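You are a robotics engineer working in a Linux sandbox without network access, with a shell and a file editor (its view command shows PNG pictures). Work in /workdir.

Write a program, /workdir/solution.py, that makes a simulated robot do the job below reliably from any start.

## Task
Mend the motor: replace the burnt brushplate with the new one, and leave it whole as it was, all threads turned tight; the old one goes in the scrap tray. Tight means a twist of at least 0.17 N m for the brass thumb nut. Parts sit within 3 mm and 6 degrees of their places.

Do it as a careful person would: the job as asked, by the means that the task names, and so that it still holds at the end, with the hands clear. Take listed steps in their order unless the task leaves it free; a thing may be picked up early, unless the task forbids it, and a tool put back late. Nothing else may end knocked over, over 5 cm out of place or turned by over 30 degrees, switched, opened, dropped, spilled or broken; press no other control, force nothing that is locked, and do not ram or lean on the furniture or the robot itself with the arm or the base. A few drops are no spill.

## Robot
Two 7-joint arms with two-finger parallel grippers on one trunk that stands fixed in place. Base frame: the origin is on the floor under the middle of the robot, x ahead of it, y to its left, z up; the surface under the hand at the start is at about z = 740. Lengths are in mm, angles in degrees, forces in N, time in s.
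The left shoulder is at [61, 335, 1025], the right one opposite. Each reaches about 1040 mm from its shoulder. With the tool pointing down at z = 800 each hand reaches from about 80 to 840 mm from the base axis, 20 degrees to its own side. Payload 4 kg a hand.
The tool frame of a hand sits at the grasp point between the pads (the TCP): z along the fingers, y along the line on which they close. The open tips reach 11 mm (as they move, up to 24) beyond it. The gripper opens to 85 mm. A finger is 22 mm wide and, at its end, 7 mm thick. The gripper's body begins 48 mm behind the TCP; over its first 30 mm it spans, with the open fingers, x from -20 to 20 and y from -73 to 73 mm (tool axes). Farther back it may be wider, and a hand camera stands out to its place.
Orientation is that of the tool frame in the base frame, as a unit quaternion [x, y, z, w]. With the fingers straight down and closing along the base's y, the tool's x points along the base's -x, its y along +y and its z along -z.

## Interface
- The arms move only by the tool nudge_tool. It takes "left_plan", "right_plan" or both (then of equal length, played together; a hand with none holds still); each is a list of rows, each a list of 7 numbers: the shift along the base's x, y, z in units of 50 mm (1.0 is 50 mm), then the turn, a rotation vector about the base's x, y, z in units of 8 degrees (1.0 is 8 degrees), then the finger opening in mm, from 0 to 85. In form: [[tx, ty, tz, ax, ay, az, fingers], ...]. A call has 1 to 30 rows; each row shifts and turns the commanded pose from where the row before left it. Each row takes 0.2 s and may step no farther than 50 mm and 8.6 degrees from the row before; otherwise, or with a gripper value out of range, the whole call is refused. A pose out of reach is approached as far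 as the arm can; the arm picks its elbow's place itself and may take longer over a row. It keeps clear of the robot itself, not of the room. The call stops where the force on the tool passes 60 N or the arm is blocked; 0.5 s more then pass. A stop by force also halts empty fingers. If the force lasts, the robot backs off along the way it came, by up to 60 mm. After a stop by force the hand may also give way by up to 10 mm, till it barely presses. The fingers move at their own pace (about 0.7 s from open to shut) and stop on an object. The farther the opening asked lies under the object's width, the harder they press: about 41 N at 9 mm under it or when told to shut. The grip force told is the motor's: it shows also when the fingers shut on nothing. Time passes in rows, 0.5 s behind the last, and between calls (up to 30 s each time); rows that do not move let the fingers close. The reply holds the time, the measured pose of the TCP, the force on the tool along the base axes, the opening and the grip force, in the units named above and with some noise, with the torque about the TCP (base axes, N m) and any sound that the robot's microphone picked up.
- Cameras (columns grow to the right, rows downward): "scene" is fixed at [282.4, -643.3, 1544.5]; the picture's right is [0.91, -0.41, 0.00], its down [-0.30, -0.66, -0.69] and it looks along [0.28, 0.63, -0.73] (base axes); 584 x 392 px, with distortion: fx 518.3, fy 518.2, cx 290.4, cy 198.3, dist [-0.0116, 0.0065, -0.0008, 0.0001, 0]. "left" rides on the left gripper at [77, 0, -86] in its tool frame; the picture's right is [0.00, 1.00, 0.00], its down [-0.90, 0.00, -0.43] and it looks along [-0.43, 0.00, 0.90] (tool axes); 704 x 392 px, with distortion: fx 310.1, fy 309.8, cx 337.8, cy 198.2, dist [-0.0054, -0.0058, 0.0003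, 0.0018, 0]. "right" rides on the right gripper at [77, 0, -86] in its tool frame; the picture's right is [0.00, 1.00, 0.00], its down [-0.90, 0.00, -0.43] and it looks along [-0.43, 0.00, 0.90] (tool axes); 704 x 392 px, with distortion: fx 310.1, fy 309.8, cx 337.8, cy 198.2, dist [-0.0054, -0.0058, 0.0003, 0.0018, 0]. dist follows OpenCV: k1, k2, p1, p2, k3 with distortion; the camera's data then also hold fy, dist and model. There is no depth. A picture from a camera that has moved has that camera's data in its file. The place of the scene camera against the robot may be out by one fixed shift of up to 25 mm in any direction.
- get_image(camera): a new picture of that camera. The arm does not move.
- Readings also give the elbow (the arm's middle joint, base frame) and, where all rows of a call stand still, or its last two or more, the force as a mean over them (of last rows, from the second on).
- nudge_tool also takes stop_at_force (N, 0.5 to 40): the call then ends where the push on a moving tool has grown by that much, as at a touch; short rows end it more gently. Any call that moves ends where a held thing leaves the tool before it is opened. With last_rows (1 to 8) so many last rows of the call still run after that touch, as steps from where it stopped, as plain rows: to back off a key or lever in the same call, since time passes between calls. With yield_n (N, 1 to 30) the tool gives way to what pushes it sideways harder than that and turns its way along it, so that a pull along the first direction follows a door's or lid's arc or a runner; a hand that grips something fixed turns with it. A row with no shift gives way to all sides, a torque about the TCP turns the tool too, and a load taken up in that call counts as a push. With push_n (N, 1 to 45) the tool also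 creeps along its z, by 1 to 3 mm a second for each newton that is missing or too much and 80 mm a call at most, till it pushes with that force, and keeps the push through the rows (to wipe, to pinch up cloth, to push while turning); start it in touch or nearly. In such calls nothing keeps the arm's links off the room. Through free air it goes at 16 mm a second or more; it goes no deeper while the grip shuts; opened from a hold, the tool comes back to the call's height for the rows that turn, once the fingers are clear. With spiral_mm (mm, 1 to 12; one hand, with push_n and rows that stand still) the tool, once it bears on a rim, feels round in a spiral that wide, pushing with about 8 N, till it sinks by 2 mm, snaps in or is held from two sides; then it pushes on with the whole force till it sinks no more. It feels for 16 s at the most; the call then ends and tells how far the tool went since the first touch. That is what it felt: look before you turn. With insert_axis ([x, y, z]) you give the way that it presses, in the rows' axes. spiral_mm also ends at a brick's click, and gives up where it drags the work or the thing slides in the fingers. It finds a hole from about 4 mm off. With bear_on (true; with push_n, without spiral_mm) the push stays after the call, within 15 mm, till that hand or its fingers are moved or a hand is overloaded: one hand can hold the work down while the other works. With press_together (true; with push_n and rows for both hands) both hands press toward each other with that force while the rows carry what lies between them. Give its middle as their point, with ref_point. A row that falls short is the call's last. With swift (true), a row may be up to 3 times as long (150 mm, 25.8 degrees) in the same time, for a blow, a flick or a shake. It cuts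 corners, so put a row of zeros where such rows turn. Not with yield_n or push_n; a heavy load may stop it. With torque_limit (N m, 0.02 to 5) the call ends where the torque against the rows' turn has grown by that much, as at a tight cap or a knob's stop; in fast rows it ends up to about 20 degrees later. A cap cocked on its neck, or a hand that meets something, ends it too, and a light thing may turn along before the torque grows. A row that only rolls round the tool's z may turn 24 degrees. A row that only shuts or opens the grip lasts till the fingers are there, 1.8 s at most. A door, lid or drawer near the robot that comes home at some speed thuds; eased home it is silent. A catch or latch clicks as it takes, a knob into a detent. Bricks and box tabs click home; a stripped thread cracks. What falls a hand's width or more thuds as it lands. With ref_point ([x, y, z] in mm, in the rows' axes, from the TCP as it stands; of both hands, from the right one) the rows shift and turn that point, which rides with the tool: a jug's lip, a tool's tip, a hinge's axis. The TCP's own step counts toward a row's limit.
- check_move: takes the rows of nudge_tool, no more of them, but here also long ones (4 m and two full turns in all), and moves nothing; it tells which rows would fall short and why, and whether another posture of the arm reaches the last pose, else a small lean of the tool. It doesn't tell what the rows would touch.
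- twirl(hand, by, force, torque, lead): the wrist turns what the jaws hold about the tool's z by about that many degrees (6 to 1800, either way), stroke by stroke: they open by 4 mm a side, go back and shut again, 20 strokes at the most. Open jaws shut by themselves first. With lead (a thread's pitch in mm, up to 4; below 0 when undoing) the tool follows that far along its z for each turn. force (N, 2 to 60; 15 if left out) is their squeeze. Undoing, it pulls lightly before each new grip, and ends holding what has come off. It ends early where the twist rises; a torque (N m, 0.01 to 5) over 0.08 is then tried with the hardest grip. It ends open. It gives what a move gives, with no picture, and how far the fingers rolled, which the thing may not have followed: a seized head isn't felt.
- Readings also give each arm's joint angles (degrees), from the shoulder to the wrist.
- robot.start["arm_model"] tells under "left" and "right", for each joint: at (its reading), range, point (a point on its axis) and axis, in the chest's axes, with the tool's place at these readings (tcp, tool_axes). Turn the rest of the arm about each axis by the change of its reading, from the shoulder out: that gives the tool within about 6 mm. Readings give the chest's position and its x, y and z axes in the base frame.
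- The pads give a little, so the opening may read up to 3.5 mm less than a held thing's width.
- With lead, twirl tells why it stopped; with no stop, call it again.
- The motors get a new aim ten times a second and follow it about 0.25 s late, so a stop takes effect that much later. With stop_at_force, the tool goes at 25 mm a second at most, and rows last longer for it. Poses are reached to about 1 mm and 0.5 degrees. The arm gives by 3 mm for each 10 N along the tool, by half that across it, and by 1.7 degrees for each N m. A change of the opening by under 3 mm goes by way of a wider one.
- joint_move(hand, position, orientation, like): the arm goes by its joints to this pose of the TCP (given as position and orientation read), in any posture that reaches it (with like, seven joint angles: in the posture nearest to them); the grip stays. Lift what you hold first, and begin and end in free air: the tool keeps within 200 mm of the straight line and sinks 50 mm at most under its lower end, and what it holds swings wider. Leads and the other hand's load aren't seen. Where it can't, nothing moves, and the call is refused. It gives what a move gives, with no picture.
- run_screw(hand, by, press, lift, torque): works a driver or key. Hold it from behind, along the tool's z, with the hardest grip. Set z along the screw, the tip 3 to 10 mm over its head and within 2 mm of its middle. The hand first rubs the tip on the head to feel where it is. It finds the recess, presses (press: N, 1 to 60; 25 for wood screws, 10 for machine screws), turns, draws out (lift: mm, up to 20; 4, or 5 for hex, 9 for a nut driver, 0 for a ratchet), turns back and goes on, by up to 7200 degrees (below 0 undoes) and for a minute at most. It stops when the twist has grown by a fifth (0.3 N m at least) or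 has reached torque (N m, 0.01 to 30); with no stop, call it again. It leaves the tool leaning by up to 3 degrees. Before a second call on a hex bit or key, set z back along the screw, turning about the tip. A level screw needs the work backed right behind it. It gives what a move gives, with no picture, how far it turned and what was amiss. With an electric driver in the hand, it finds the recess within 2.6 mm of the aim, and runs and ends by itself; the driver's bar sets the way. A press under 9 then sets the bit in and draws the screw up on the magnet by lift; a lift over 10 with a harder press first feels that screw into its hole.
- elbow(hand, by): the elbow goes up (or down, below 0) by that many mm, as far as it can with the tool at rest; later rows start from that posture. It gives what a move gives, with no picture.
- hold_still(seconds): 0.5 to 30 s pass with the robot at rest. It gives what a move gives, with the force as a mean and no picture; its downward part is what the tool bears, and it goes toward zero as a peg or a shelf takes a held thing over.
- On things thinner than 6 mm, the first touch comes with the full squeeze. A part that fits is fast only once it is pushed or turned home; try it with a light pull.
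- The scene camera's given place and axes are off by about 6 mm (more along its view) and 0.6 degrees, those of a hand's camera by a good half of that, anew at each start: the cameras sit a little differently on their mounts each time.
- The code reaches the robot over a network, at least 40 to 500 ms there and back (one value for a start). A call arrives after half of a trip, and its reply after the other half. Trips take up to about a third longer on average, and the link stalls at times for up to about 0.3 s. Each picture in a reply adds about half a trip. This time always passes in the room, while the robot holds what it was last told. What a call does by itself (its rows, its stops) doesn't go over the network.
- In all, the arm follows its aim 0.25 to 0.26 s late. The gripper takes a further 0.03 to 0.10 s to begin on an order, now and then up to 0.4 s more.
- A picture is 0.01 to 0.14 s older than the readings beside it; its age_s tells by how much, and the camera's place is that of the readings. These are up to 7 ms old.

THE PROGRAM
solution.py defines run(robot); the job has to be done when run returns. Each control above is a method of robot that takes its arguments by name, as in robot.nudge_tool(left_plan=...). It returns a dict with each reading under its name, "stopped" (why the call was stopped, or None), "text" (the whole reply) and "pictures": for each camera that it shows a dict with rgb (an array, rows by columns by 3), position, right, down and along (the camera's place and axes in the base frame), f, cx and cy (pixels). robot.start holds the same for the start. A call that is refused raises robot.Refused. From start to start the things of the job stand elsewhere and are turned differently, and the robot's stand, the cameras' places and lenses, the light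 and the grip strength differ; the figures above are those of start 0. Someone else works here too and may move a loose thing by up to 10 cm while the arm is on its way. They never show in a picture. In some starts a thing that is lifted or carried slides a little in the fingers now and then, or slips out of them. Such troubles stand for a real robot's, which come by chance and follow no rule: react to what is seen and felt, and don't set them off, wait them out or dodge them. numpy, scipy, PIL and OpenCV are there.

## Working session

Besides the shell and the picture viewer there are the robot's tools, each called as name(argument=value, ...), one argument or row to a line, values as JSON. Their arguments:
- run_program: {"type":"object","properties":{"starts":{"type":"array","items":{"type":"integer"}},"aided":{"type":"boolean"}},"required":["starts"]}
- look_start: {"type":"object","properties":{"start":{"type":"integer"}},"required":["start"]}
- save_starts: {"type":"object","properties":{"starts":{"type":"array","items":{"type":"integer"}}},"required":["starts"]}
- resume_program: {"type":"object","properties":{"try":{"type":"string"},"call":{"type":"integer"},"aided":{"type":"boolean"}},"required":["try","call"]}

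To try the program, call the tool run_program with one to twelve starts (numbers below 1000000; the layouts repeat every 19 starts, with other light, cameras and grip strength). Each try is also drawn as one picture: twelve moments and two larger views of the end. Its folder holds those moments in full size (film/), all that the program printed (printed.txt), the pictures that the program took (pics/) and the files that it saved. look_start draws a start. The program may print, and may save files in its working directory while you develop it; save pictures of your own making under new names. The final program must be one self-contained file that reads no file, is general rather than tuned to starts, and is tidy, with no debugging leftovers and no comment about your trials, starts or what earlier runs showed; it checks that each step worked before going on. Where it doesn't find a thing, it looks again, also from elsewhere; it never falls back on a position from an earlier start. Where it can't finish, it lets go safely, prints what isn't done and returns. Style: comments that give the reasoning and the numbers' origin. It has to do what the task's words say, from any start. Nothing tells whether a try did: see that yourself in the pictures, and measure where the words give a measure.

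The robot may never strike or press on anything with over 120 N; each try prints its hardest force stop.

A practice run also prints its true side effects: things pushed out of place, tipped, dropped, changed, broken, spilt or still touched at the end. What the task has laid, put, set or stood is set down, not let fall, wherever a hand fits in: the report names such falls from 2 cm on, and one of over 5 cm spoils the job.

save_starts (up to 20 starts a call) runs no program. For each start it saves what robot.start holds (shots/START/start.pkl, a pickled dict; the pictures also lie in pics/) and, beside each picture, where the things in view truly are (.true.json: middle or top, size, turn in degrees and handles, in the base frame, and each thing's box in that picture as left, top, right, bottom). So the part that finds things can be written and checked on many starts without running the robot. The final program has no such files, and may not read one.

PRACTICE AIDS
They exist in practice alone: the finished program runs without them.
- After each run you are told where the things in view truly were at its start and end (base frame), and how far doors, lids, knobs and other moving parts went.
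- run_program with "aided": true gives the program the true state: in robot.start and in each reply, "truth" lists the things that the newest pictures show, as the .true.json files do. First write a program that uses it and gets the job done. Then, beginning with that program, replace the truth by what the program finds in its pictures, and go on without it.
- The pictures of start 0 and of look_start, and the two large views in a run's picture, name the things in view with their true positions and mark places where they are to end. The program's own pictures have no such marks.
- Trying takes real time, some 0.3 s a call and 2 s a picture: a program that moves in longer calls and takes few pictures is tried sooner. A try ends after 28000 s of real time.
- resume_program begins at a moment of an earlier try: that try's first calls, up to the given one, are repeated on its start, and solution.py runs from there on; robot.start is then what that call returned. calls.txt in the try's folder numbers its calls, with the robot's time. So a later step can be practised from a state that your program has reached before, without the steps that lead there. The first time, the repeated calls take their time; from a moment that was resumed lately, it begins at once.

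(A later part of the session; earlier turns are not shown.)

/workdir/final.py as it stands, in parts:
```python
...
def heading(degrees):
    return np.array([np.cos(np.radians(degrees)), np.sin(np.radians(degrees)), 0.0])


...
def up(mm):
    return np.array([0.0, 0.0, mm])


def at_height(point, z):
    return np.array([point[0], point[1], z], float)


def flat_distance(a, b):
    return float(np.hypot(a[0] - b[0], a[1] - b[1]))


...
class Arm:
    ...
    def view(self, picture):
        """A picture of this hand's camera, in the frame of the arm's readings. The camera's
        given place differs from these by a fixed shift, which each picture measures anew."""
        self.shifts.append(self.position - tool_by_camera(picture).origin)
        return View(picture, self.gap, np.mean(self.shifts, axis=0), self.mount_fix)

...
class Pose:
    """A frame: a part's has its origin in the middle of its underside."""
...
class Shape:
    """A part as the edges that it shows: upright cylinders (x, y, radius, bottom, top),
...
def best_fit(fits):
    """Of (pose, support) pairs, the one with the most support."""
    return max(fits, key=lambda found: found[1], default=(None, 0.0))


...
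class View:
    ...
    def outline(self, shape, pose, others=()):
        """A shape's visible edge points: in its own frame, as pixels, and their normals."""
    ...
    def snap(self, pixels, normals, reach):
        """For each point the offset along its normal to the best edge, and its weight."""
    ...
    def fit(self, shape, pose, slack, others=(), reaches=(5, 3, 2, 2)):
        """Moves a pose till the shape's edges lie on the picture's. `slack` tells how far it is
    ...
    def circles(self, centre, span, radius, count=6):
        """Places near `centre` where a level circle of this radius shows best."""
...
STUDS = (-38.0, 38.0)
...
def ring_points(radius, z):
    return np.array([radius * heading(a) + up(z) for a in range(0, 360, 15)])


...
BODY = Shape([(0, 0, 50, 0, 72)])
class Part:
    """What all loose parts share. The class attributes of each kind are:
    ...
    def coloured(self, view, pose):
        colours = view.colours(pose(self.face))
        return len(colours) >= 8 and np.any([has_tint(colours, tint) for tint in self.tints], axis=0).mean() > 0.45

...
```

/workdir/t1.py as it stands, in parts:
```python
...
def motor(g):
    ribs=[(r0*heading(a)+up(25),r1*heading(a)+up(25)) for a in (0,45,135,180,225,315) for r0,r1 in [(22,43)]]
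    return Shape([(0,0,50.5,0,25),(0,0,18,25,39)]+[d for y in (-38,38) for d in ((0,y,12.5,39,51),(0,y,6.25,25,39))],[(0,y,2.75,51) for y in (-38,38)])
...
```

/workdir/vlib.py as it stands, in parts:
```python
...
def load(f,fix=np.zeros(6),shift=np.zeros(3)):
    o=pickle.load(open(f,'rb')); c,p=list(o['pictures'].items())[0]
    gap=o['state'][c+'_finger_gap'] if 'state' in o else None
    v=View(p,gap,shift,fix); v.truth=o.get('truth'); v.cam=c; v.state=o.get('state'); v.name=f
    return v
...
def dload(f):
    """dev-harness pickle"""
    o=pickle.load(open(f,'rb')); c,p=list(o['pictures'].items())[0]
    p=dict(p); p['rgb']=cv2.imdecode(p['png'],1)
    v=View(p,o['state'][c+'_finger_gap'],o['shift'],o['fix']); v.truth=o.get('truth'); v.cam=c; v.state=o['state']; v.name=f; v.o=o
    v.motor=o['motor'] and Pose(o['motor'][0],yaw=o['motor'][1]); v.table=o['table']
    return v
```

View /workdir/v/a.png

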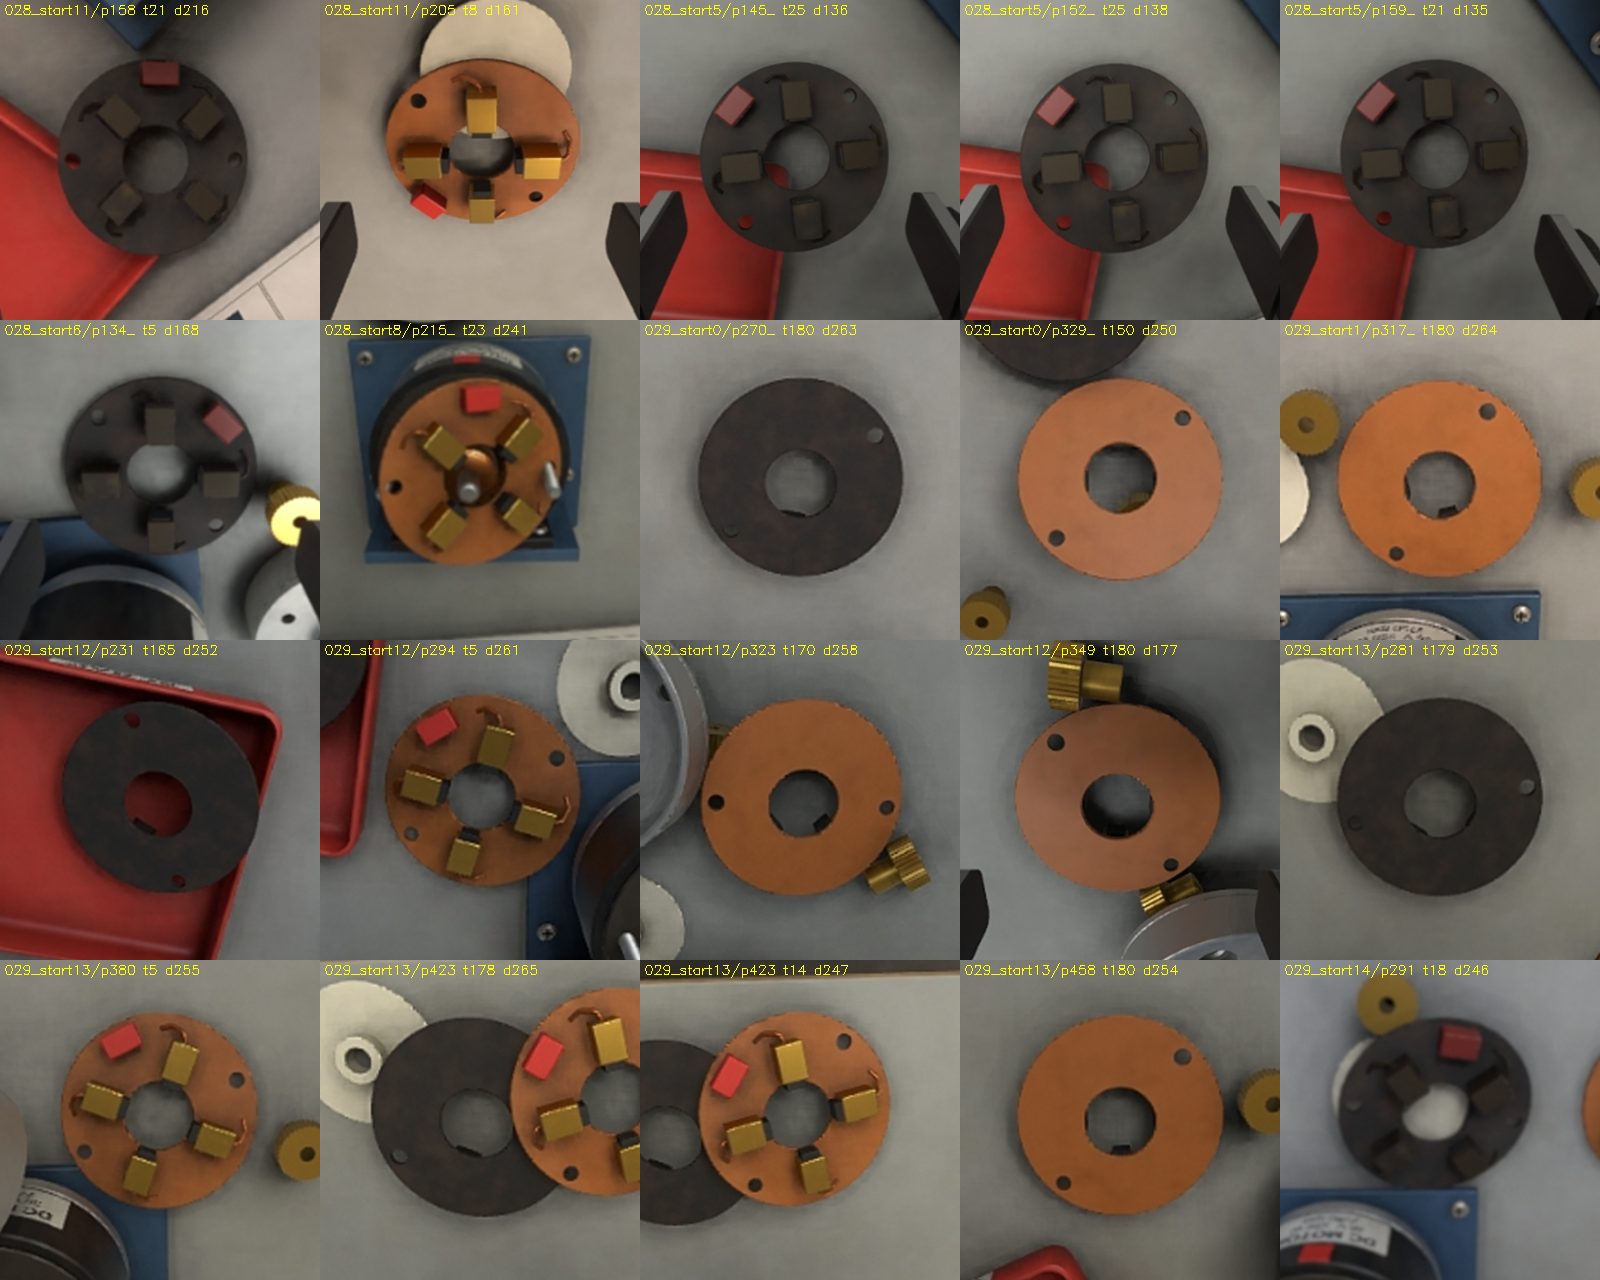

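```bash
cd /workdir && cat > t41.py <<'EOF'
from vlib import *
import time, multiprocessing as mp
cv2.setNumThreads(1)
class CoverBack(Cover):
    shape = Shape([(0,0,17.7,0,13.9),(0,0,50.45,13.9,38.0)], [(0,0,47.4,38.0)])
    rim, face, yaw_slack = (50.45, 38.0), ring_points(30, 17), 0
    guesses = Part.guesses
class DiscBack(Disc):
    shape = Shape([(0,0,9.9,0,8.6),(0,0,31,8.6,10)], [(0,0,5.6,10)])
    rim, face = (31.0, 10), ring_points(22, 10)
class PlateBack(Plate):
    shape = Shape([(0,0,44.2,12.2,15.2)], [(0,0,15,15.2)]+[(0,y,3.4,15.2) for y in STUDS])
    rim, face = (44.2, 15.2), ring_points(30, 15.2)
class BurntBack(PlateBack):
    tints=('black',)
KIND=dict(cover=(Cover,CoverBack),disc=(Disc,DiscBack),burnt=(BurntPlate,BurntBack),new=(Plate,PlateBack))
LEANS=[np.zeros(3)]+[24*heading(a) for a in range(0,360,60)]
def best_yaw(part,view,pose,others):
    if not part.yaw_slack: return pose
    def sup(p):
        pts,px,n=view.outline(part.shape,p,others)
        if len(pts)<25: return 0
        o,w=view.snap(px,n,2); return np.mean(np.sqrt(w)*np.exp(-o**2/1.5))
    return max((pose*Pose([0,0,0],yaw=a) for a in range(0,360,5)),key=sup)
def tumbled(part,view,near,span,table,motor,others):
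    radius,z=part.rim; finds=[]
    levels=[(at_height(near,table+h),span) for h in (0,20)]
    if flat_distance(near,motor.origin)<span+45: levels+=[(motor(up(h)),45) for h in (80,95)]
    for level,sp in levels:
        oth=others if level[2]<table+50 else ()
        for centre in view.circles(level+up(z),sp,radius,count=4):
            if not part.coloured(view,Pose(centre-up(z))): continue
            gs=[Pose(centre,Rotation.from_rotvec(l,degrees=True))*Pose(up(-z)) for l in LEANS]
            pose,s=best_fit(view.fit(part.shape,g,[5,5,8,12,12,0],oth,(10,7,5,3,2)) for g in gs)
            finds.append(view.fit(part.shape,best_yaw(part,view,pose,oth),[3,3,5,8,8,part.yaw_slack],oth))
    return finds
def one(r):
    v=dload(r['f']); t=time.process_time(); out=[]
    for flip,K in enumerate(KIND[r['key']]):
        part=K('x',Pose(r['c']))
        pose,s=best_fit(tumbled(part,v,r['c'],60,v.table,v.motor,[(BODY,v.motor)]))
        out.append((None,0,0,s) if pose is None else (pose,pose(up(part.shape.height/2))-r['c'],(180-pose.tilt if flip else pose.tilt),s))
    return out,time.process_time()-t
if __name__=='__main__':
    rows=[r for r in pickle.load(open('fallen.pkl','rb')) if r['off']<80 and r['d']<300 and r['key'] in sys.argv[1]]
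    with mp.Pool(2) as p: res=p.map(one,rows)
    good=0
    np.set_printoptions(precision=1)
    for r,(o,t) in zip(rows,res):
        k=int(o[1][3]>o[0][3]); ok=o[k][0] is not None and np.linalg.norm(o[k][1])<5 and abs(o[k][2]-r['tilt'])<6; good+=ok
        if not ok or len(sys.argv)>2: print('ok ' if ok else 'BAD',r['f'][5:26],r['key'],'tilt',r['tilt'],'d',round(r['d']),'m',round(r['m']),'|',*[f"{x[1]} {x[2]:.0f} s{x[3]:.2f} |" for x in o],f'{t:.1f}s')
    print(good,len(rows),np.mean([t for _,t in res]))
EOF
time python3 t41.py cover,disc,burnt,new
```

```text
BAD 028_start0/p104_looko cover tilt 80 d 291 m 58 | [  2.5 -33.3 -41.5] 16 s0.59 | [  3.4 -29.9 -40.6] 162 s0.49 | 7.0s
BAD 028_start0/p109_confi cover tilt 80 d 176 m 58 | [ 40.7 -40.2 -43.6] 29 s0.48 | [ 28.9 -15.5 -49.8] 149 s0.29 | 6.5s
BAD 028_start11/p142_conf burnt tilt 0 d 164 m 234 | [ 0.2  0.2 -0.3] 0 s0.86 | [  0.3   0.1 -12.8] 179 s0.92 | 2.0s
BAD 028_start11/p162_conf burnt tilt 21 d 149 m 147 | 0 0 s0.00 | 0 0 s0.00 | 0.1s
BAD 028_start11/p165_conf burnt tilt 21 d 244 m 147 | [-0.9 -0.4  0.4] 22 s0.86 | [ -0.2  -5.  -11. ] 158 s0.86 | 3.7s
BAD 028_start11/p187_conf burnt tilt 0 d 256 m 213 | [ 0.  -0.5  0.7] 1 s0.91 | [  0.   -0.7 -11.7] 180 s0.94 | 1.7s
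BAD 028_start2/p178_confi burnt tilt 0 d 159 m 281 | [-0.1 -0.9  0.6] 0 s0.81 | [ -0.1  -0.9 -11.8] 179 s0.87 | 1.3s
BAD 028_start2/p197_confi burnt tilt 0 d 252 m 240 | [ 0.1 -0.2  1.2] 0 s0.89 | [ -0.   -0.2 -10.5] 179 s0.92 | 2.0s
BAD 028_start5/p131_confi burnt tilt 0 d 156 m 252 | [-0.1  0.5  0.8] 0 s0.80 | [ -0.1   0.4 -11.3] 180 s0.87 | 2.0s
BAD 028_start5/p145_confi burnt tilt 25 d 136 m 155 | [-0.8  0.2  0.2] 25 s0.76 | [  1.4  -4.5 -10.9] 155 s0.86 | 3.6s
BAD 028_start5/p152_confi burnt tilt 25 d 138 m 154 | [-0.  -0.4  0.1] 25 s0.76 | [  2.2  -5.1 -11.1] 155 s0.87 | 4.3s
BAD 028_start5/p159_confi burnt tilt 21 d 135 m 145 | [-0.5  0.1  0.5] 19 s0.64 | [  1.   -3.7 -11.7] 159 s0.88 | 3.6s
BAD 028_start5/p173_confi burnt tilt 21 d 241 m 145 | [-1.4  0.7 -0.6] 21 s0.73 | [  0.4  -3.  -11.7] 159 s0.75 | 4.1s
BAD 028_start5/p196_confi burnt tilt 0 d 248 m 269 | [-0.2  0.5  1.1] 1 s0.86 | [ -0.2   0.3 -11.1] 180 s0.89 | 1.4s
BAD 028_start8/p152_confi burnt tilt 0 d 159 m 251 | [-0.9  0.7  1. ] 0 s0.85 | [ -0.9   0.7 -11.3] 180 s0.90 | 2.4s
BAD 028_start8/p182_confi burnt tilt 0 d 159 m 284 | [-0.1 -0.1  0.9] 0 s0.85 | [ -0.1  -0.1 -11.4] 180 s0.90 | 2.8s
BAD 028_start8/p201_confi burnt tilt 0 d 254 m 269 | [-0.8  0.   1.4] 0 s0.89 | [ -0.8  -0.  -10.7] 180 s0.91 | 1.8s
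BAD 028_start8/p215_looko new tilt 23 d 241 m 6 | [-1.1 -0.4  1.4] 22 s0.81 | [ 43.5 -11.9 -66.9] 171 s0.97 | 5.0s
BAD 029_start1/p115_pictu cover tilt 165 d 247 m 150 | [ 0.1  3.5 12. ] 27 s0.52 | [-0.7 -0.6 -1.7] 174 s0.76 | 3.3s
BAD 029_start10/p135_conf cover tilt 28 d 144 m 20 | [-22.    6.4 -86.4] 21 s0.71 | [-21.3   6.6 -81.4] 163 s0.39 | 5.9s
BAD 029_start10/p138_conf cover tilt 28 d 195 m 20 | [-16.4  -2.6 -53.3] 17 s0.41 | [ 47.5 -30.5  19.4] 157 s0.24 | 3.9s
BAD 029_start10/p140_conf cover tilt 28 d 204 m 20 | [ 18.4  18.7 -82.2] 13 s0.50 | [-20.    3.  -57.9] 149 s0.42 | 4.0s
BAD 029_start12/p114_pict cover tilt 170 d 248 m 170 | [ 5.6 -2.2 -5.1] 9 s0.59 | [  5.4   0.3 -12.3] 172 s0.69 | 2.9s
BAD 029_start12/p294_pict new tilt 5 d 261 m 99 | [-0.5 -0.1  1. ] 4 s0.97 | [ -0.4   0.9 -10.9] 175 s0.97 | 2.2s
BAD 029_start13/p112_pict cover tilt 54 d 274 m 84 | [-3.1 -2.9 -9.5] 34 s0.46 | [-8.2 -8.4  3.5] 155 s0.39 | 6.5s
BAD 029_start13/p114_pict cover tilt 54 d 215 m 84 | [2.2 1.9 1.7] 37 s0.37 | [ 11.2   6.7 -12.9] 130 s0.45 | 6.5s
BAD 029_start13/p120_look cover tilt 54 d 269 m 84 | [70.5 38.5 38.6] 26 s0.41 | [-12.5  -7.7 -12.4] 172 s0.39 | 6.4s
BAD 029_start13/p184_conf disc tilt 6 d 143 m 35 | [  1.1 -45.6 -93.6] 31 s1.00 | [-1.1 -1.3 -9. ] 174 s0.85 | 2.9s
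BAD 029_start13/p273_pict cover tilt 54 d 273 m 81 | [-5.5 -3.3 -6.1] 31 s0.42 | [  5.7   3.4 -10.3] 167 s0.35 | 3.8s
BAD 029_start13/p389_conf new tilt 5 d 159 m 100 | [-0.9 -0.3  1. ] 5 s0.87 | [  0.2  -0.4 -10.9] 175 s0.90 | 2.3s
BAD 029_start13/p392_conf new tilt 5 d 252 m 100 | [-0.8  0.1  0.9] 5 s0.91 | [  0.1   0.3 -10.6] 176 s0.91 | 1.5s
BAD 029_start13/p403_conf new tilt 5 d 157 m 100 | [-0.5  0.1  1.4] 3 s0.66 | [ -0.   -0.1 -11.2] 175 s0.90 | 2.1s
BAD 029_start13/p421_pict cover tilt 55 d 275 m 78 | [ -1.4  -2.3 -23.1] 25 s0.45 | [ -3.2  -5.3 -12.2] 149 s0.35 | 3.7s
BAD 029_start13/p429_look cover tilt 55 d 268 m 78 | [ 31.6  44.1 -14. ] 17 s0.32 | [  7.    3.  -11.9] 160 s0.34 | 3.7s
BAD 029_start13/p438_conf new tilt 14 d 156 m 278 | [-0.6  0.8  0.1] 14 s0.86 | [ -0.1  -1.8 -11.7] 166 s0.88 | 2.6s
BAD 029_start14/p115_pict cover tilt 180 d 248 m 190 | [ 3.9  0.6 -1.8] 1 s0.56 | [ 2.4 -0.5 -8. ] 174 s0.68 | 3.4s
BAD 029_start14/p291_pict disc tilt 174 d 259 m 104 | 0 0 s0.00 | 0 0 s0.00 | 0.1s
BAD 029_start14/p291_pict burnt tilt 18 d 246 m 105 | [-0.7 -0.7 -0. ] 18 s0.67 | [ -3.7  -2.9 -11.9] 163 s0.72 | 7.1s
BAD 029_start14/p293_pict disc tilt 174 d 267 m 104 | 0 0 s0.00 | 0 0 s0.00 | 0.1s
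BAD 029_start14/p318_conf disc tilt 172 d 175 m 104 | 0 0 s0.00 | 0 0 s0.00 | 0.1s
BAD 029_start14/p321_conf disc tilt 172 d 265 m 104 | 0 0 s0.00 | 0 0 s0.00 | 0.1s
BAD 029_start15/p125_conf cover tilt 28 d 171 m 20 | [ 23.7   2.5 -47.7] 12 s0.74 | [ 24.3  -7.8 -71.8] 168 s0.56 | 4.8s
BAD 029_start15/p129_conf cover tilt 28 d 141 m 20 | [-19.6   3.3 -79.3] 21 s0.59 | [-18.2   2.9 -72.6] 160 s0.38 | 6.4s
BAD 029_start15/p132_conf cover tilt 28 d 186 m 20 | [ 19.9  23.1 -58.6] 35 s0.46 | [ 20.4   0.1 -72.3] 178 s0.64 | 5.9s
BAD 029_start16/p306_conf burnt tilt 0 d 169 m 107 | [0.8 0.4 1.2] 1 s0.79 | [  0.9   0.4 -11.5] 180 s0.85 | 1.9s
BAD 029_start3/p126_confi cover tilt 28 d 142 m 20 | [-16.2   4.  -56.6] 18 s0.50 | [-11.7   6.3 -62.5] 157 s0.36 | 6.5s
BAD 029_start3/p129_confi cover tilt 28 d 192 m 20 | [ 24.1   0.2 -58.3] 22 s0.50 | [ 25.4  -3.  -95.8] 148 s0.49 | 5.1s
BAD 029_start3/p134_confi cover tilt 28 d 146 m 20 | [-11.   -9.7 -68.8] 18 s0.69 | [-13.4 -11.8 -77.1] 160 s0.46 | 7.2s
BAD 029_start5/p116_pictu new tilt 0 d 249 m 243 | [-0.2  0.1  1.3] 1 s0.97 | [ -0.1  -0.  -10.7] 179 s0.98 | 2.6s
BAD 029_start5/p205_pictu burnt tilt 22 d 248 m 11 | [ -1.   -1.2 -71.4] 31 s0.69 | [  1.8   9.7 -69. ] 150 s0.77 | 7.4s
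BAD 029_start5/p207_pictu disc tilt 0 d 243 m 90 | [-0.2  0.2 -2.1] 0 s0.97 | [ -0.2   0.2 -10.3] 178 s1.00 | 2.0s
BAD 029_start5/p207_pictu burnt tilt 22 d 167 m 11 | [-0.6 -0.1  1.3] 22 s0.61 | [  2.8   3.2 -68.4] 162 s1.00 | 6.5s
BAD 029_start5/p209_pictu disc tilt 0 d 270 m 90 | [-3.  -1.4 -4. ] 1 s0.90 | [ 0.3  0.3 -5.5] 177 s0.75 | 0.7s
BAD 029_start5/p213_looko burnt tilt 22 d 232 m 11 | [ 39.7  29.2 -91.8] 26 s0.57 | [ 43.9  26.4 -72.9] 161 s0.67 | 7.3s
BAD 029_start5/p216_confi burnt tilt 22 d 164 m 11 | [ 14.9 -26.3 -92.9] 7 s0.98 | [  2.6   4.8 -68.4] 162 s1.00 | 6.5s
BAD 029_start5/p222_confi burnt tilt 22 d 163 m 11 | [  1.5   2.5 -65.2] 16 s0.61 | [ -3.1   0.7 -55.2] 167 s0.91 | 6.6s
BAD 029_start5/p226_confi burnt tilt 22 d 138 m 11 | [ 0.1 -0.3  0. ] 22 s0.69 | [  1.2   2.7 -55.6] 177 s0.92 | 6.5s
BAD 029_start6/p124_confi cover tilt 28 d 176 m 20 | [ -5.  -10.6 -60.1] 15 s0.72 | [ -7.  -13.3 -73. ] 165 s0.49 | 7.5s
BAD 029_start6/p130_confi cover tilt 28 d 160 m 20 | [-19.7  25.1 -85.8] 25 s0.70 | [-21.6  25.5 -86.7] 158 s0.47 | 6.5s
BAD 029_start6/p133_confi cover tilt 28 d 191 m 20 | [ 21.1  17.7 -54.2] 24 s0.57 | [ 20.5   1.2 -81.7] 174 s0.49 | 4.8s
BAD 029_start8/p115_pictu cover tilt 166 d 242 m 176 | [ 6.6 -2.4 -5.4] 13 s0.51 | [  7.8   0.3 -15.4] 165 s0.63 | 3.9s
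BAD 029_start8/p255_pictu burnt tilt 9 d 251 m 106 | [-0.1 -0.1  0.4] 9 s0.77 | [ -1.1   1.3 -11.8] 172 s0.82 | 3.1s
107 169 3.002697015763314
real	4m29.274s
user	8m32.403s
sys	0m2.334s
```

```bash
cd /workdir && ls && cat build.sh && wc -l src/*.py
```

```text
__pycache__
body.py
build.sh
ed.py
fallen.pkl
final.py
fixes.pkl
lg.sh
lg2.sh
lib0.py
mont.py
ortho0.py
pics
runs
shots
solution.py
src
src_014
src_017
src_021
src_025
start0
t1.py
t10.py
t11.py
t12.py
t13.py
t14.py
t15.py
t16.py
t17.py
t18.py
t19.py
t2.py
t20.py
t21.py
t22.py
t23.py
t24.py
t25.py
t26.py
t27.py
t28.py
t29.py
t3.py
t30.py
t31.py
t32.py
t33.py
t34.py
t35.py
t36.py
t37.py
t38.py
t39.py
t4.py
t40.py
t41.py
t5.py
t6.py
t7.py
t8.py
t9.py
v
vlib.py
#!/bin/bash
cd /workdir
cat src/head.py src/arm.py <(echo; echo) src/vision.py <(echo; echo) src/parts.py <(echo; echo) src/job.py > final.py
if [ "$1" = final ]; then cp final.py solution.py; else cat final.py src/dev.py $1 > solution.py; fi
python3 -m py_compile solution.py && wc -l solution.py
   277 src/arm.py
    30 src/collect.py
    91 src/dev.py
    24 src/exp1.py
    19 src/exp2.py
    39 src/exp3.py
    24 src/exp4.py
    31 src/exp5.py
    56 src/exp6.py
    21 src/head.py
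   838 src/job.py
   189 src/parts.py
   250 src/vision.py
  1889 total
```

```bash
cd /workdir && cat src/head.py src/arm.py
```

```text
"""Replaces the burnt brushplate of a motor that stands on the bench.

From the top the motor holds two brass thumb nuts, the cover, an insulating disc and the
brushplate, all threaded over two studs and the shaft. One arm takes them off and sets them
on the table, lays the burnt plate in the scrap tray and builds the motor up again round the
new one. The other arm only carries what lies out of the first one's reach.

The holes leave about a millimetre of play, less than a hand camera is off on its mount. So
the camera is first calibrated on the nuts, and each part is measured again in the fingers
before it goes down. Parts are found by fitting edge models of them to the pictures.

Lengths are in mm, angles in degrees, forces in N; places are in the base frame.
"""
import re

import cv2
import numpy as np
from scipy.optimize import least_squares
from scipy.spatial.transform import Rotation


# --------------------------------------------------------------------------- arms

class Trouble(Exception):
    """A step did not work; the message says what was seen or felt."""


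def wrap(angle, period=360.0):
    return (angle + period / 2) % period - period / 2


def heading(degrees):
    return np.array([np.cos(np.radians(degrees)), np.sin(np.radians(degrees)), 0.0])


def bearing(vector):
    return np.degrees(np.arctan2(vector[1], vector[0]))


def up(mm):
    return np.array([0.0, 0.0, mm])


def at_height(point, z):
    return np.array([point[0], point[1], z], float)


def flat_distance(a, b):
    return float(np.hypot(a[0] - b[0], a[1] - b[1]))


FINGERS_DOWN = Rotation.from_quat([0, 1, 0, 0])


def attitude(yaw, pitch=0.0, roll=0.0):
    """Tool orientation. At yaw 0 the camera is on the robot's side of the hand;
    a positive pitch leans the fingertips away from the camera."""
    return Rotation.from_euler('ZYX', [yaw, -pitch, roll], degrees=True) * FINGERS_DOWN


def angles_of(orientation):
    return (orientation * FINGERS_DOWN.inv()).as_euler('ZYX', degrees=True) * [1, -1, 1]


def angles_near(orientation, yaw):
    """The same with the yaw counted on through whole turns, to lie near the given one."""
    angles = angles_of(orientation)
    angles[0] = yaw + wrap(angles[0] - yaw)
    return angles


def tip_reach(opening):
    """How far the fingertips stand out beyond the TCP (felt on a flat surface)."""
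    return float(np.interp(opening, [12, 25, 31, 50, 68, 85], [24.3, 23.8, 23.1, 20.9, 16.7, 10.6]))


class Arm:
    """One arm, steered by absolute poses. Rows count from the commanded pose, which each move
    misses by a new small error. Correcting a single miss would only carry it into the next
    move, so the commanded pose is tracked here and drawn towards the readings by degrees."""

    WRIST = 309.5       # wrist centre behind the TCP (arm model)
    SPAN = 728.0        # shoulder to wrist centre: 735 at full stretch, less a margin
    POSTURE = (14, 12, -25, 80, 5, 89, 145)     # elbow up, forearm inwards, fingers down
    FAST_MISS, SLOW_MISS = 1.4, 0.4     # scatter of the readings after a free and a feeling move

    def __init__(self, robot, name):
        self.robot, self.name = robot, name
        self.side = 1 if name == 'left' else -1
        self.shoulder = np.array([60.0, 335.0 * self.side, 1025.0])
        self.reply = robot.start
        self.opening = 85.0
        self.aim, self.doubt = self.position, self.FAST_MISS ** 2
        self.angles = angles_near(self.orientation, self.wound_yaw())
        self.model, self.stuck = robot.start['arm_model'][name], False
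        self.shifts, self.mount_fix, self.calibrated = [], np.zeros(6), False
        self.load = None        # the part between the fingers

    def read(self, key):
        return np.array(self.reply[f'{self.name}_{key}'], float)

    @property
    def position(self):
        return self.read('position')

    @property
    def orientation(self):
        return Rotation.from_quat(self.read('orientation'))

    @property
    def gap(self):
        return float(self.read('finger_gap'))

    @property
    def yaw(self):
        return self.angles[0]

    def carried(self, part):
        """The pose of the held part."""
        return Pose(self.position, self.orientation) * part.held

    def spare_reach(self, point, yaw=0.0, pitch=0.0):
        wrist = point - self.WRIST * attitude(yaw, pitch).apply([0, 0, 1])
        return self.SPAN - np.linalg.norm(wrist - self.shoulder)

    def within_reach(self, point):
        """The point, drawn in towards the shoulder as far as an upright hand needs it."""
        rise = point[2] + self.WRIST - self.shoulder[2]
        most = np.sqrt(self.SPAN ** 2 - rise ** 2)
        out = np.array(point, float) - at_height(self.shoulder, point[2])
        return point - out * max(0.0, 1 - most / np.linalg.norm(out))

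    def wound_yaw(self):
        """The hand's yaw as the last joint tells it, which reads about 170 at the arm's bearing."""
        return bearing(self.aim - self.shoulder) + self.side * (170 - self.read('joint angles')[6])

    def yaw_range(self, point):
        """Yaws that keep the last joint inside its +-175 degrees; the elbow gives way near the ends."""
        ends = bearing(point - self.shoulder) + self.side * np.array([6.0, 328.0])
        return ends.min(), ends.max()

    def unwound(self, yaw, point):
        """The same heading as a yaw inside the wrist's range, or None."""
        low, high = self.yaw_range(point)
        yaw = low + (yaw - low) % 360
        return yaw if yaw <= high else None

    def easy_yaw(self, point):
        """The yaw nearest to 'camera towards the robot' that the wrist allows."""
        return float(np.clip(0.0, *self.yaw_range(point)))

    def adopt_reading(self):
        self.aim, self.angles, self.doubt = self.position, angles_near(self.orientation, self.yaw), 1.0

    def track(self, scatter):
        """A Kalman step; `doubt` is the variance of the tracked pose, and grows with each move."""
        self.doubt += 0.15 ** 2
        gain = self.doubt / (self.doubt + scatter ** 2)
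        self.aim, self.doubt = self.aim + gain * (self.position - self.aim), self.doubt * (1 - gain)

    def plan(self, poses):
        """The rows that go through these (position, angles, opening) poses."""
        rows = []
        for (p0, a0, _), (p1, a1, opening) in zip([(self.aim, self.angles, None)] + poses, poses):
            turn = (attitude(*a1) * attitude(*a0).inv()).as_rotvec(degrees=True)
            rows.append([float(x) for x in (*np.round((p1 - p0) / 50, 9), *np.round(turn / 8, 9), opening)])
        return {self.name + '_plan': rows}

    def play(self, poses, **options):
        """Goes through the poses, one a row. Returns why it stopped early, or None."""
        for first in range(0, len(poses), 30):
            batch = poses[first:first + 30]
            path = [(self.aim, self.angles, self.opening)] + batch
            self.reply = self.robot.nudge_tool(**self.plan(batch), **options)
            stopped = self.reply['stopped']
            row = re.search(r'row (\d+)', stopped or '')
            last = min(int(row.group(1)), len(batch)) if row else len(batch)
            self.aim, self.angles, self.opening = path[last]
            if not stopped:
                continue
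            # The reply tells where the commanded pose is left: on the row's line, or at the reading.
            step = self.aim - path[last - 1][0]
            if "row's line" in stopped and step.any():
                self.aim = self.aim + step * ((self.position - self.aim) @ step) / (step @ step)
            else:
                self.adopt_reading()
            return stopped.split(';')[0]
        return None

    def line(self, to=None, yaw=None, pitch=0.0, roll=0.0, opening=None, step=45.0):
        """Poses of a straight move; without a yaw the orientation stays."""
        to = self.aim if to is None else np.array(to, float)
        angles = self.angles if yaw is None else np.array([yaw, pitch, roll], float)
        count = int(np.ceil(max(1.0, np.linalg.norm(to - self.aim) / step,
                                np.abs(angles - self.angles).sum() / 8.4)))
        return [(self.aim + (to - self.aim) * k, self.angles + (angles - self.angles) * k,
                 self.opening if opening is None else opening) for k in np.arange(1, count + 1) / count]

    def can_go(self, points, angles):
        poses = [(point, angles, self.opening) for point in points]
        return 'fall short' not in self.robot.check_move(**self.plan(poses))['text']

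    def go(self, to=None, yaw=None, pitch=0.0, roll=0.0, opening=None, step=45.0):
        """A move through free air, checked against the readings."""
        poses = self.line(to, yaw, pitch, roll, opening, step)
        goal, angles, opening = poses[-1]
        for _ in range(3):
            stopped = self.play(poses + poses[-1:])
            if stopped:
                raise Trouble(f'{self.name} arm {stopped}')
            askew = np.degrees((self.orientation * attitude(*angles).inv()).magnitude())
            if np.linalg.norm(self.position - goal) < 5 * self.FAST_MISS and askew < 2:
                self.track(self.FAST_MISS)
                return
            self.rest(2)
            self.adopt_reading()
            poses = self.line(goal, *angles, opening, step)
        self.stuck = True
        raise Trouble(f'{self.name} arm does not reach {np.round(goal)}')

    def is_contorted(self):
        """With the shoulder turned over backwards, the first joint runs into its end on the way
        inwards. After leaning, the wrist may come back flipped: the last joint is then half a turn out."""
        first, second = self.read('joint angles')[:2]
        return self.stuck or abs(first) > 100 or second < -5 or abs(self.yaw - self.wound_yaw()) > 60

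    def tool_at(self, joints):
        """The tool's pose at these joint angles, by the arm model."""
        model = self.model
        tool = Pose(model['tcp'], Rotation.from_matrix(np.transpose(model['tool_axes'])))
        for point, axis, change in list(zip(model['point'], model['axis'], joints - model['at']))[::-1]:
            turn = Rotation.from_rotvec(np.multiply(axis, change), degrees=True)
            tool = Pose(point - turn.apply(point), turn) * tool
        return Pose(self.reply['chest position'], Rotation.from_matrix(np.transpose(self.reply['chest axes']))) * tool

    def unwind(self):
        """Goes into the usual posture. A flipped wrist follows the upper joints, and turns over
        while it is nearly straight. The steps are small, since wide swings would be refused."""
        now, usual = self.read('joint angles'), self.POSTURE
        turn_over = [[*usual[:4], *now[4:]], [*usual[:4], now[4], -10, now[6]], [*usual[:5], 10, usual[6]]]
        way = np.array([now, *(turn_over if now[5] < 0 else []), usual])
        for a, b in zip(way, way[1:]):
            for joints in np.linspace(a, b, int(np.abs(b - a).max() / 45) + 2)[1:]:
                tool = self.tool_at(joints)
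                self.reply = self.robot.joint_move(hand=self.name, position=tool.origin.tolist(),
                                                   orientation=tool.turn.as_quat().tolist(), like=joints.tolist())
                self.adopt_reading()
        self.angles, self.stuck = angles_near(self.orientation, self.wound_yaw()), False

    def rest(self, rows=2, opening=None):
        """Stands still; the reply's force is then a mean."""
        self.play([(self.aim, self.angles, self.opening if opening is None else opening)] * rows)

    def feel(self, to, force, step=2.0):
        """A slow straight move that ends at a touch. Tells whether there was one."""
        stopped = self.play(self.line(to, step=step), stop_at_force=force)
        if stopped and 'force' not in stopped:
            raise Trouble(f'{self.name} arm {stopped}')
        if np.linalg.norm(self.read('wrist_force')) < 2.5:      # more would bend the arm
            self.track(self.SLOW_MISS)
        return bool(stopped)

    def twirl(self, by, torque):
        """Turns a nut with the hardest grip, and ends open. Tells whether the torque was reached."""
        self.reply = self.robot.twirl(hand=self.name, by=by, force=40, torque=torque, lead=float(np.sign(by)) * PITCH)
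        self.adopt_reading()
        self.opening = self.gap
        return 'rose to the torque' in self.reply['text']

    def view(self, picture):
        """A picture of this hand's camera, in the frame of the arm's readings. The camera's
        given place differs from these by a fixed shift, which each picture measures anew."""
        self.shifts.append(self.position - tool_by_camera(picture).origin)
        return View(picture, self.gap, np.mean(self.shifts, axis=0), self.mount_fix)

    def look(self):
        return self.view(self.robot.get_image(camera=self.name)['pictures'][self.name])

    def calibrate(self, views, sightings, marks, pose):
        """Fits the camera's mount to the pixels at which the same marks, of a part at a known
        height, were seen with the hand at several yaws. Returns the part's pose."""
        shift = np.mean(self.shifts, axis=0)
        views = [View(view.source, None, shift) for view in views]
        # The mount is good to about 3 mm and 0.4 degrees, a mark to about 0.2 pixels.
        prior = 0.2 / np.array([3, 3, 5, 0.4, 0.4, 0.4])

        def misfit(x):
            place = pose.nudged([x[6], x[7], 0, 0, 0, x[8]])
            for view in views:
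                view.correct(x[:6])
            gaps = [view.project(place(marks)) - pixels for view, pixels in zip(views, sightings)]
            return np.concatenate([x[:6] * prior, np.ravel(gaps)])

        best = least_squares(misfit, least_squares(misfit, np.zeros(9)).x, loss='soft_l1', f_scale=0.5)
        if np.percentile(np.abs(best.fun[6:]), 80) > 1.0:
            raise Trouble(f'the pictures of the {self.name} camera disagree')
        self.mount_fix, self.calibrated = best.x[:6], True
        return pose.nudged([best.x[6], best.x[7], 0, 0, 0, best.x[8]])
```

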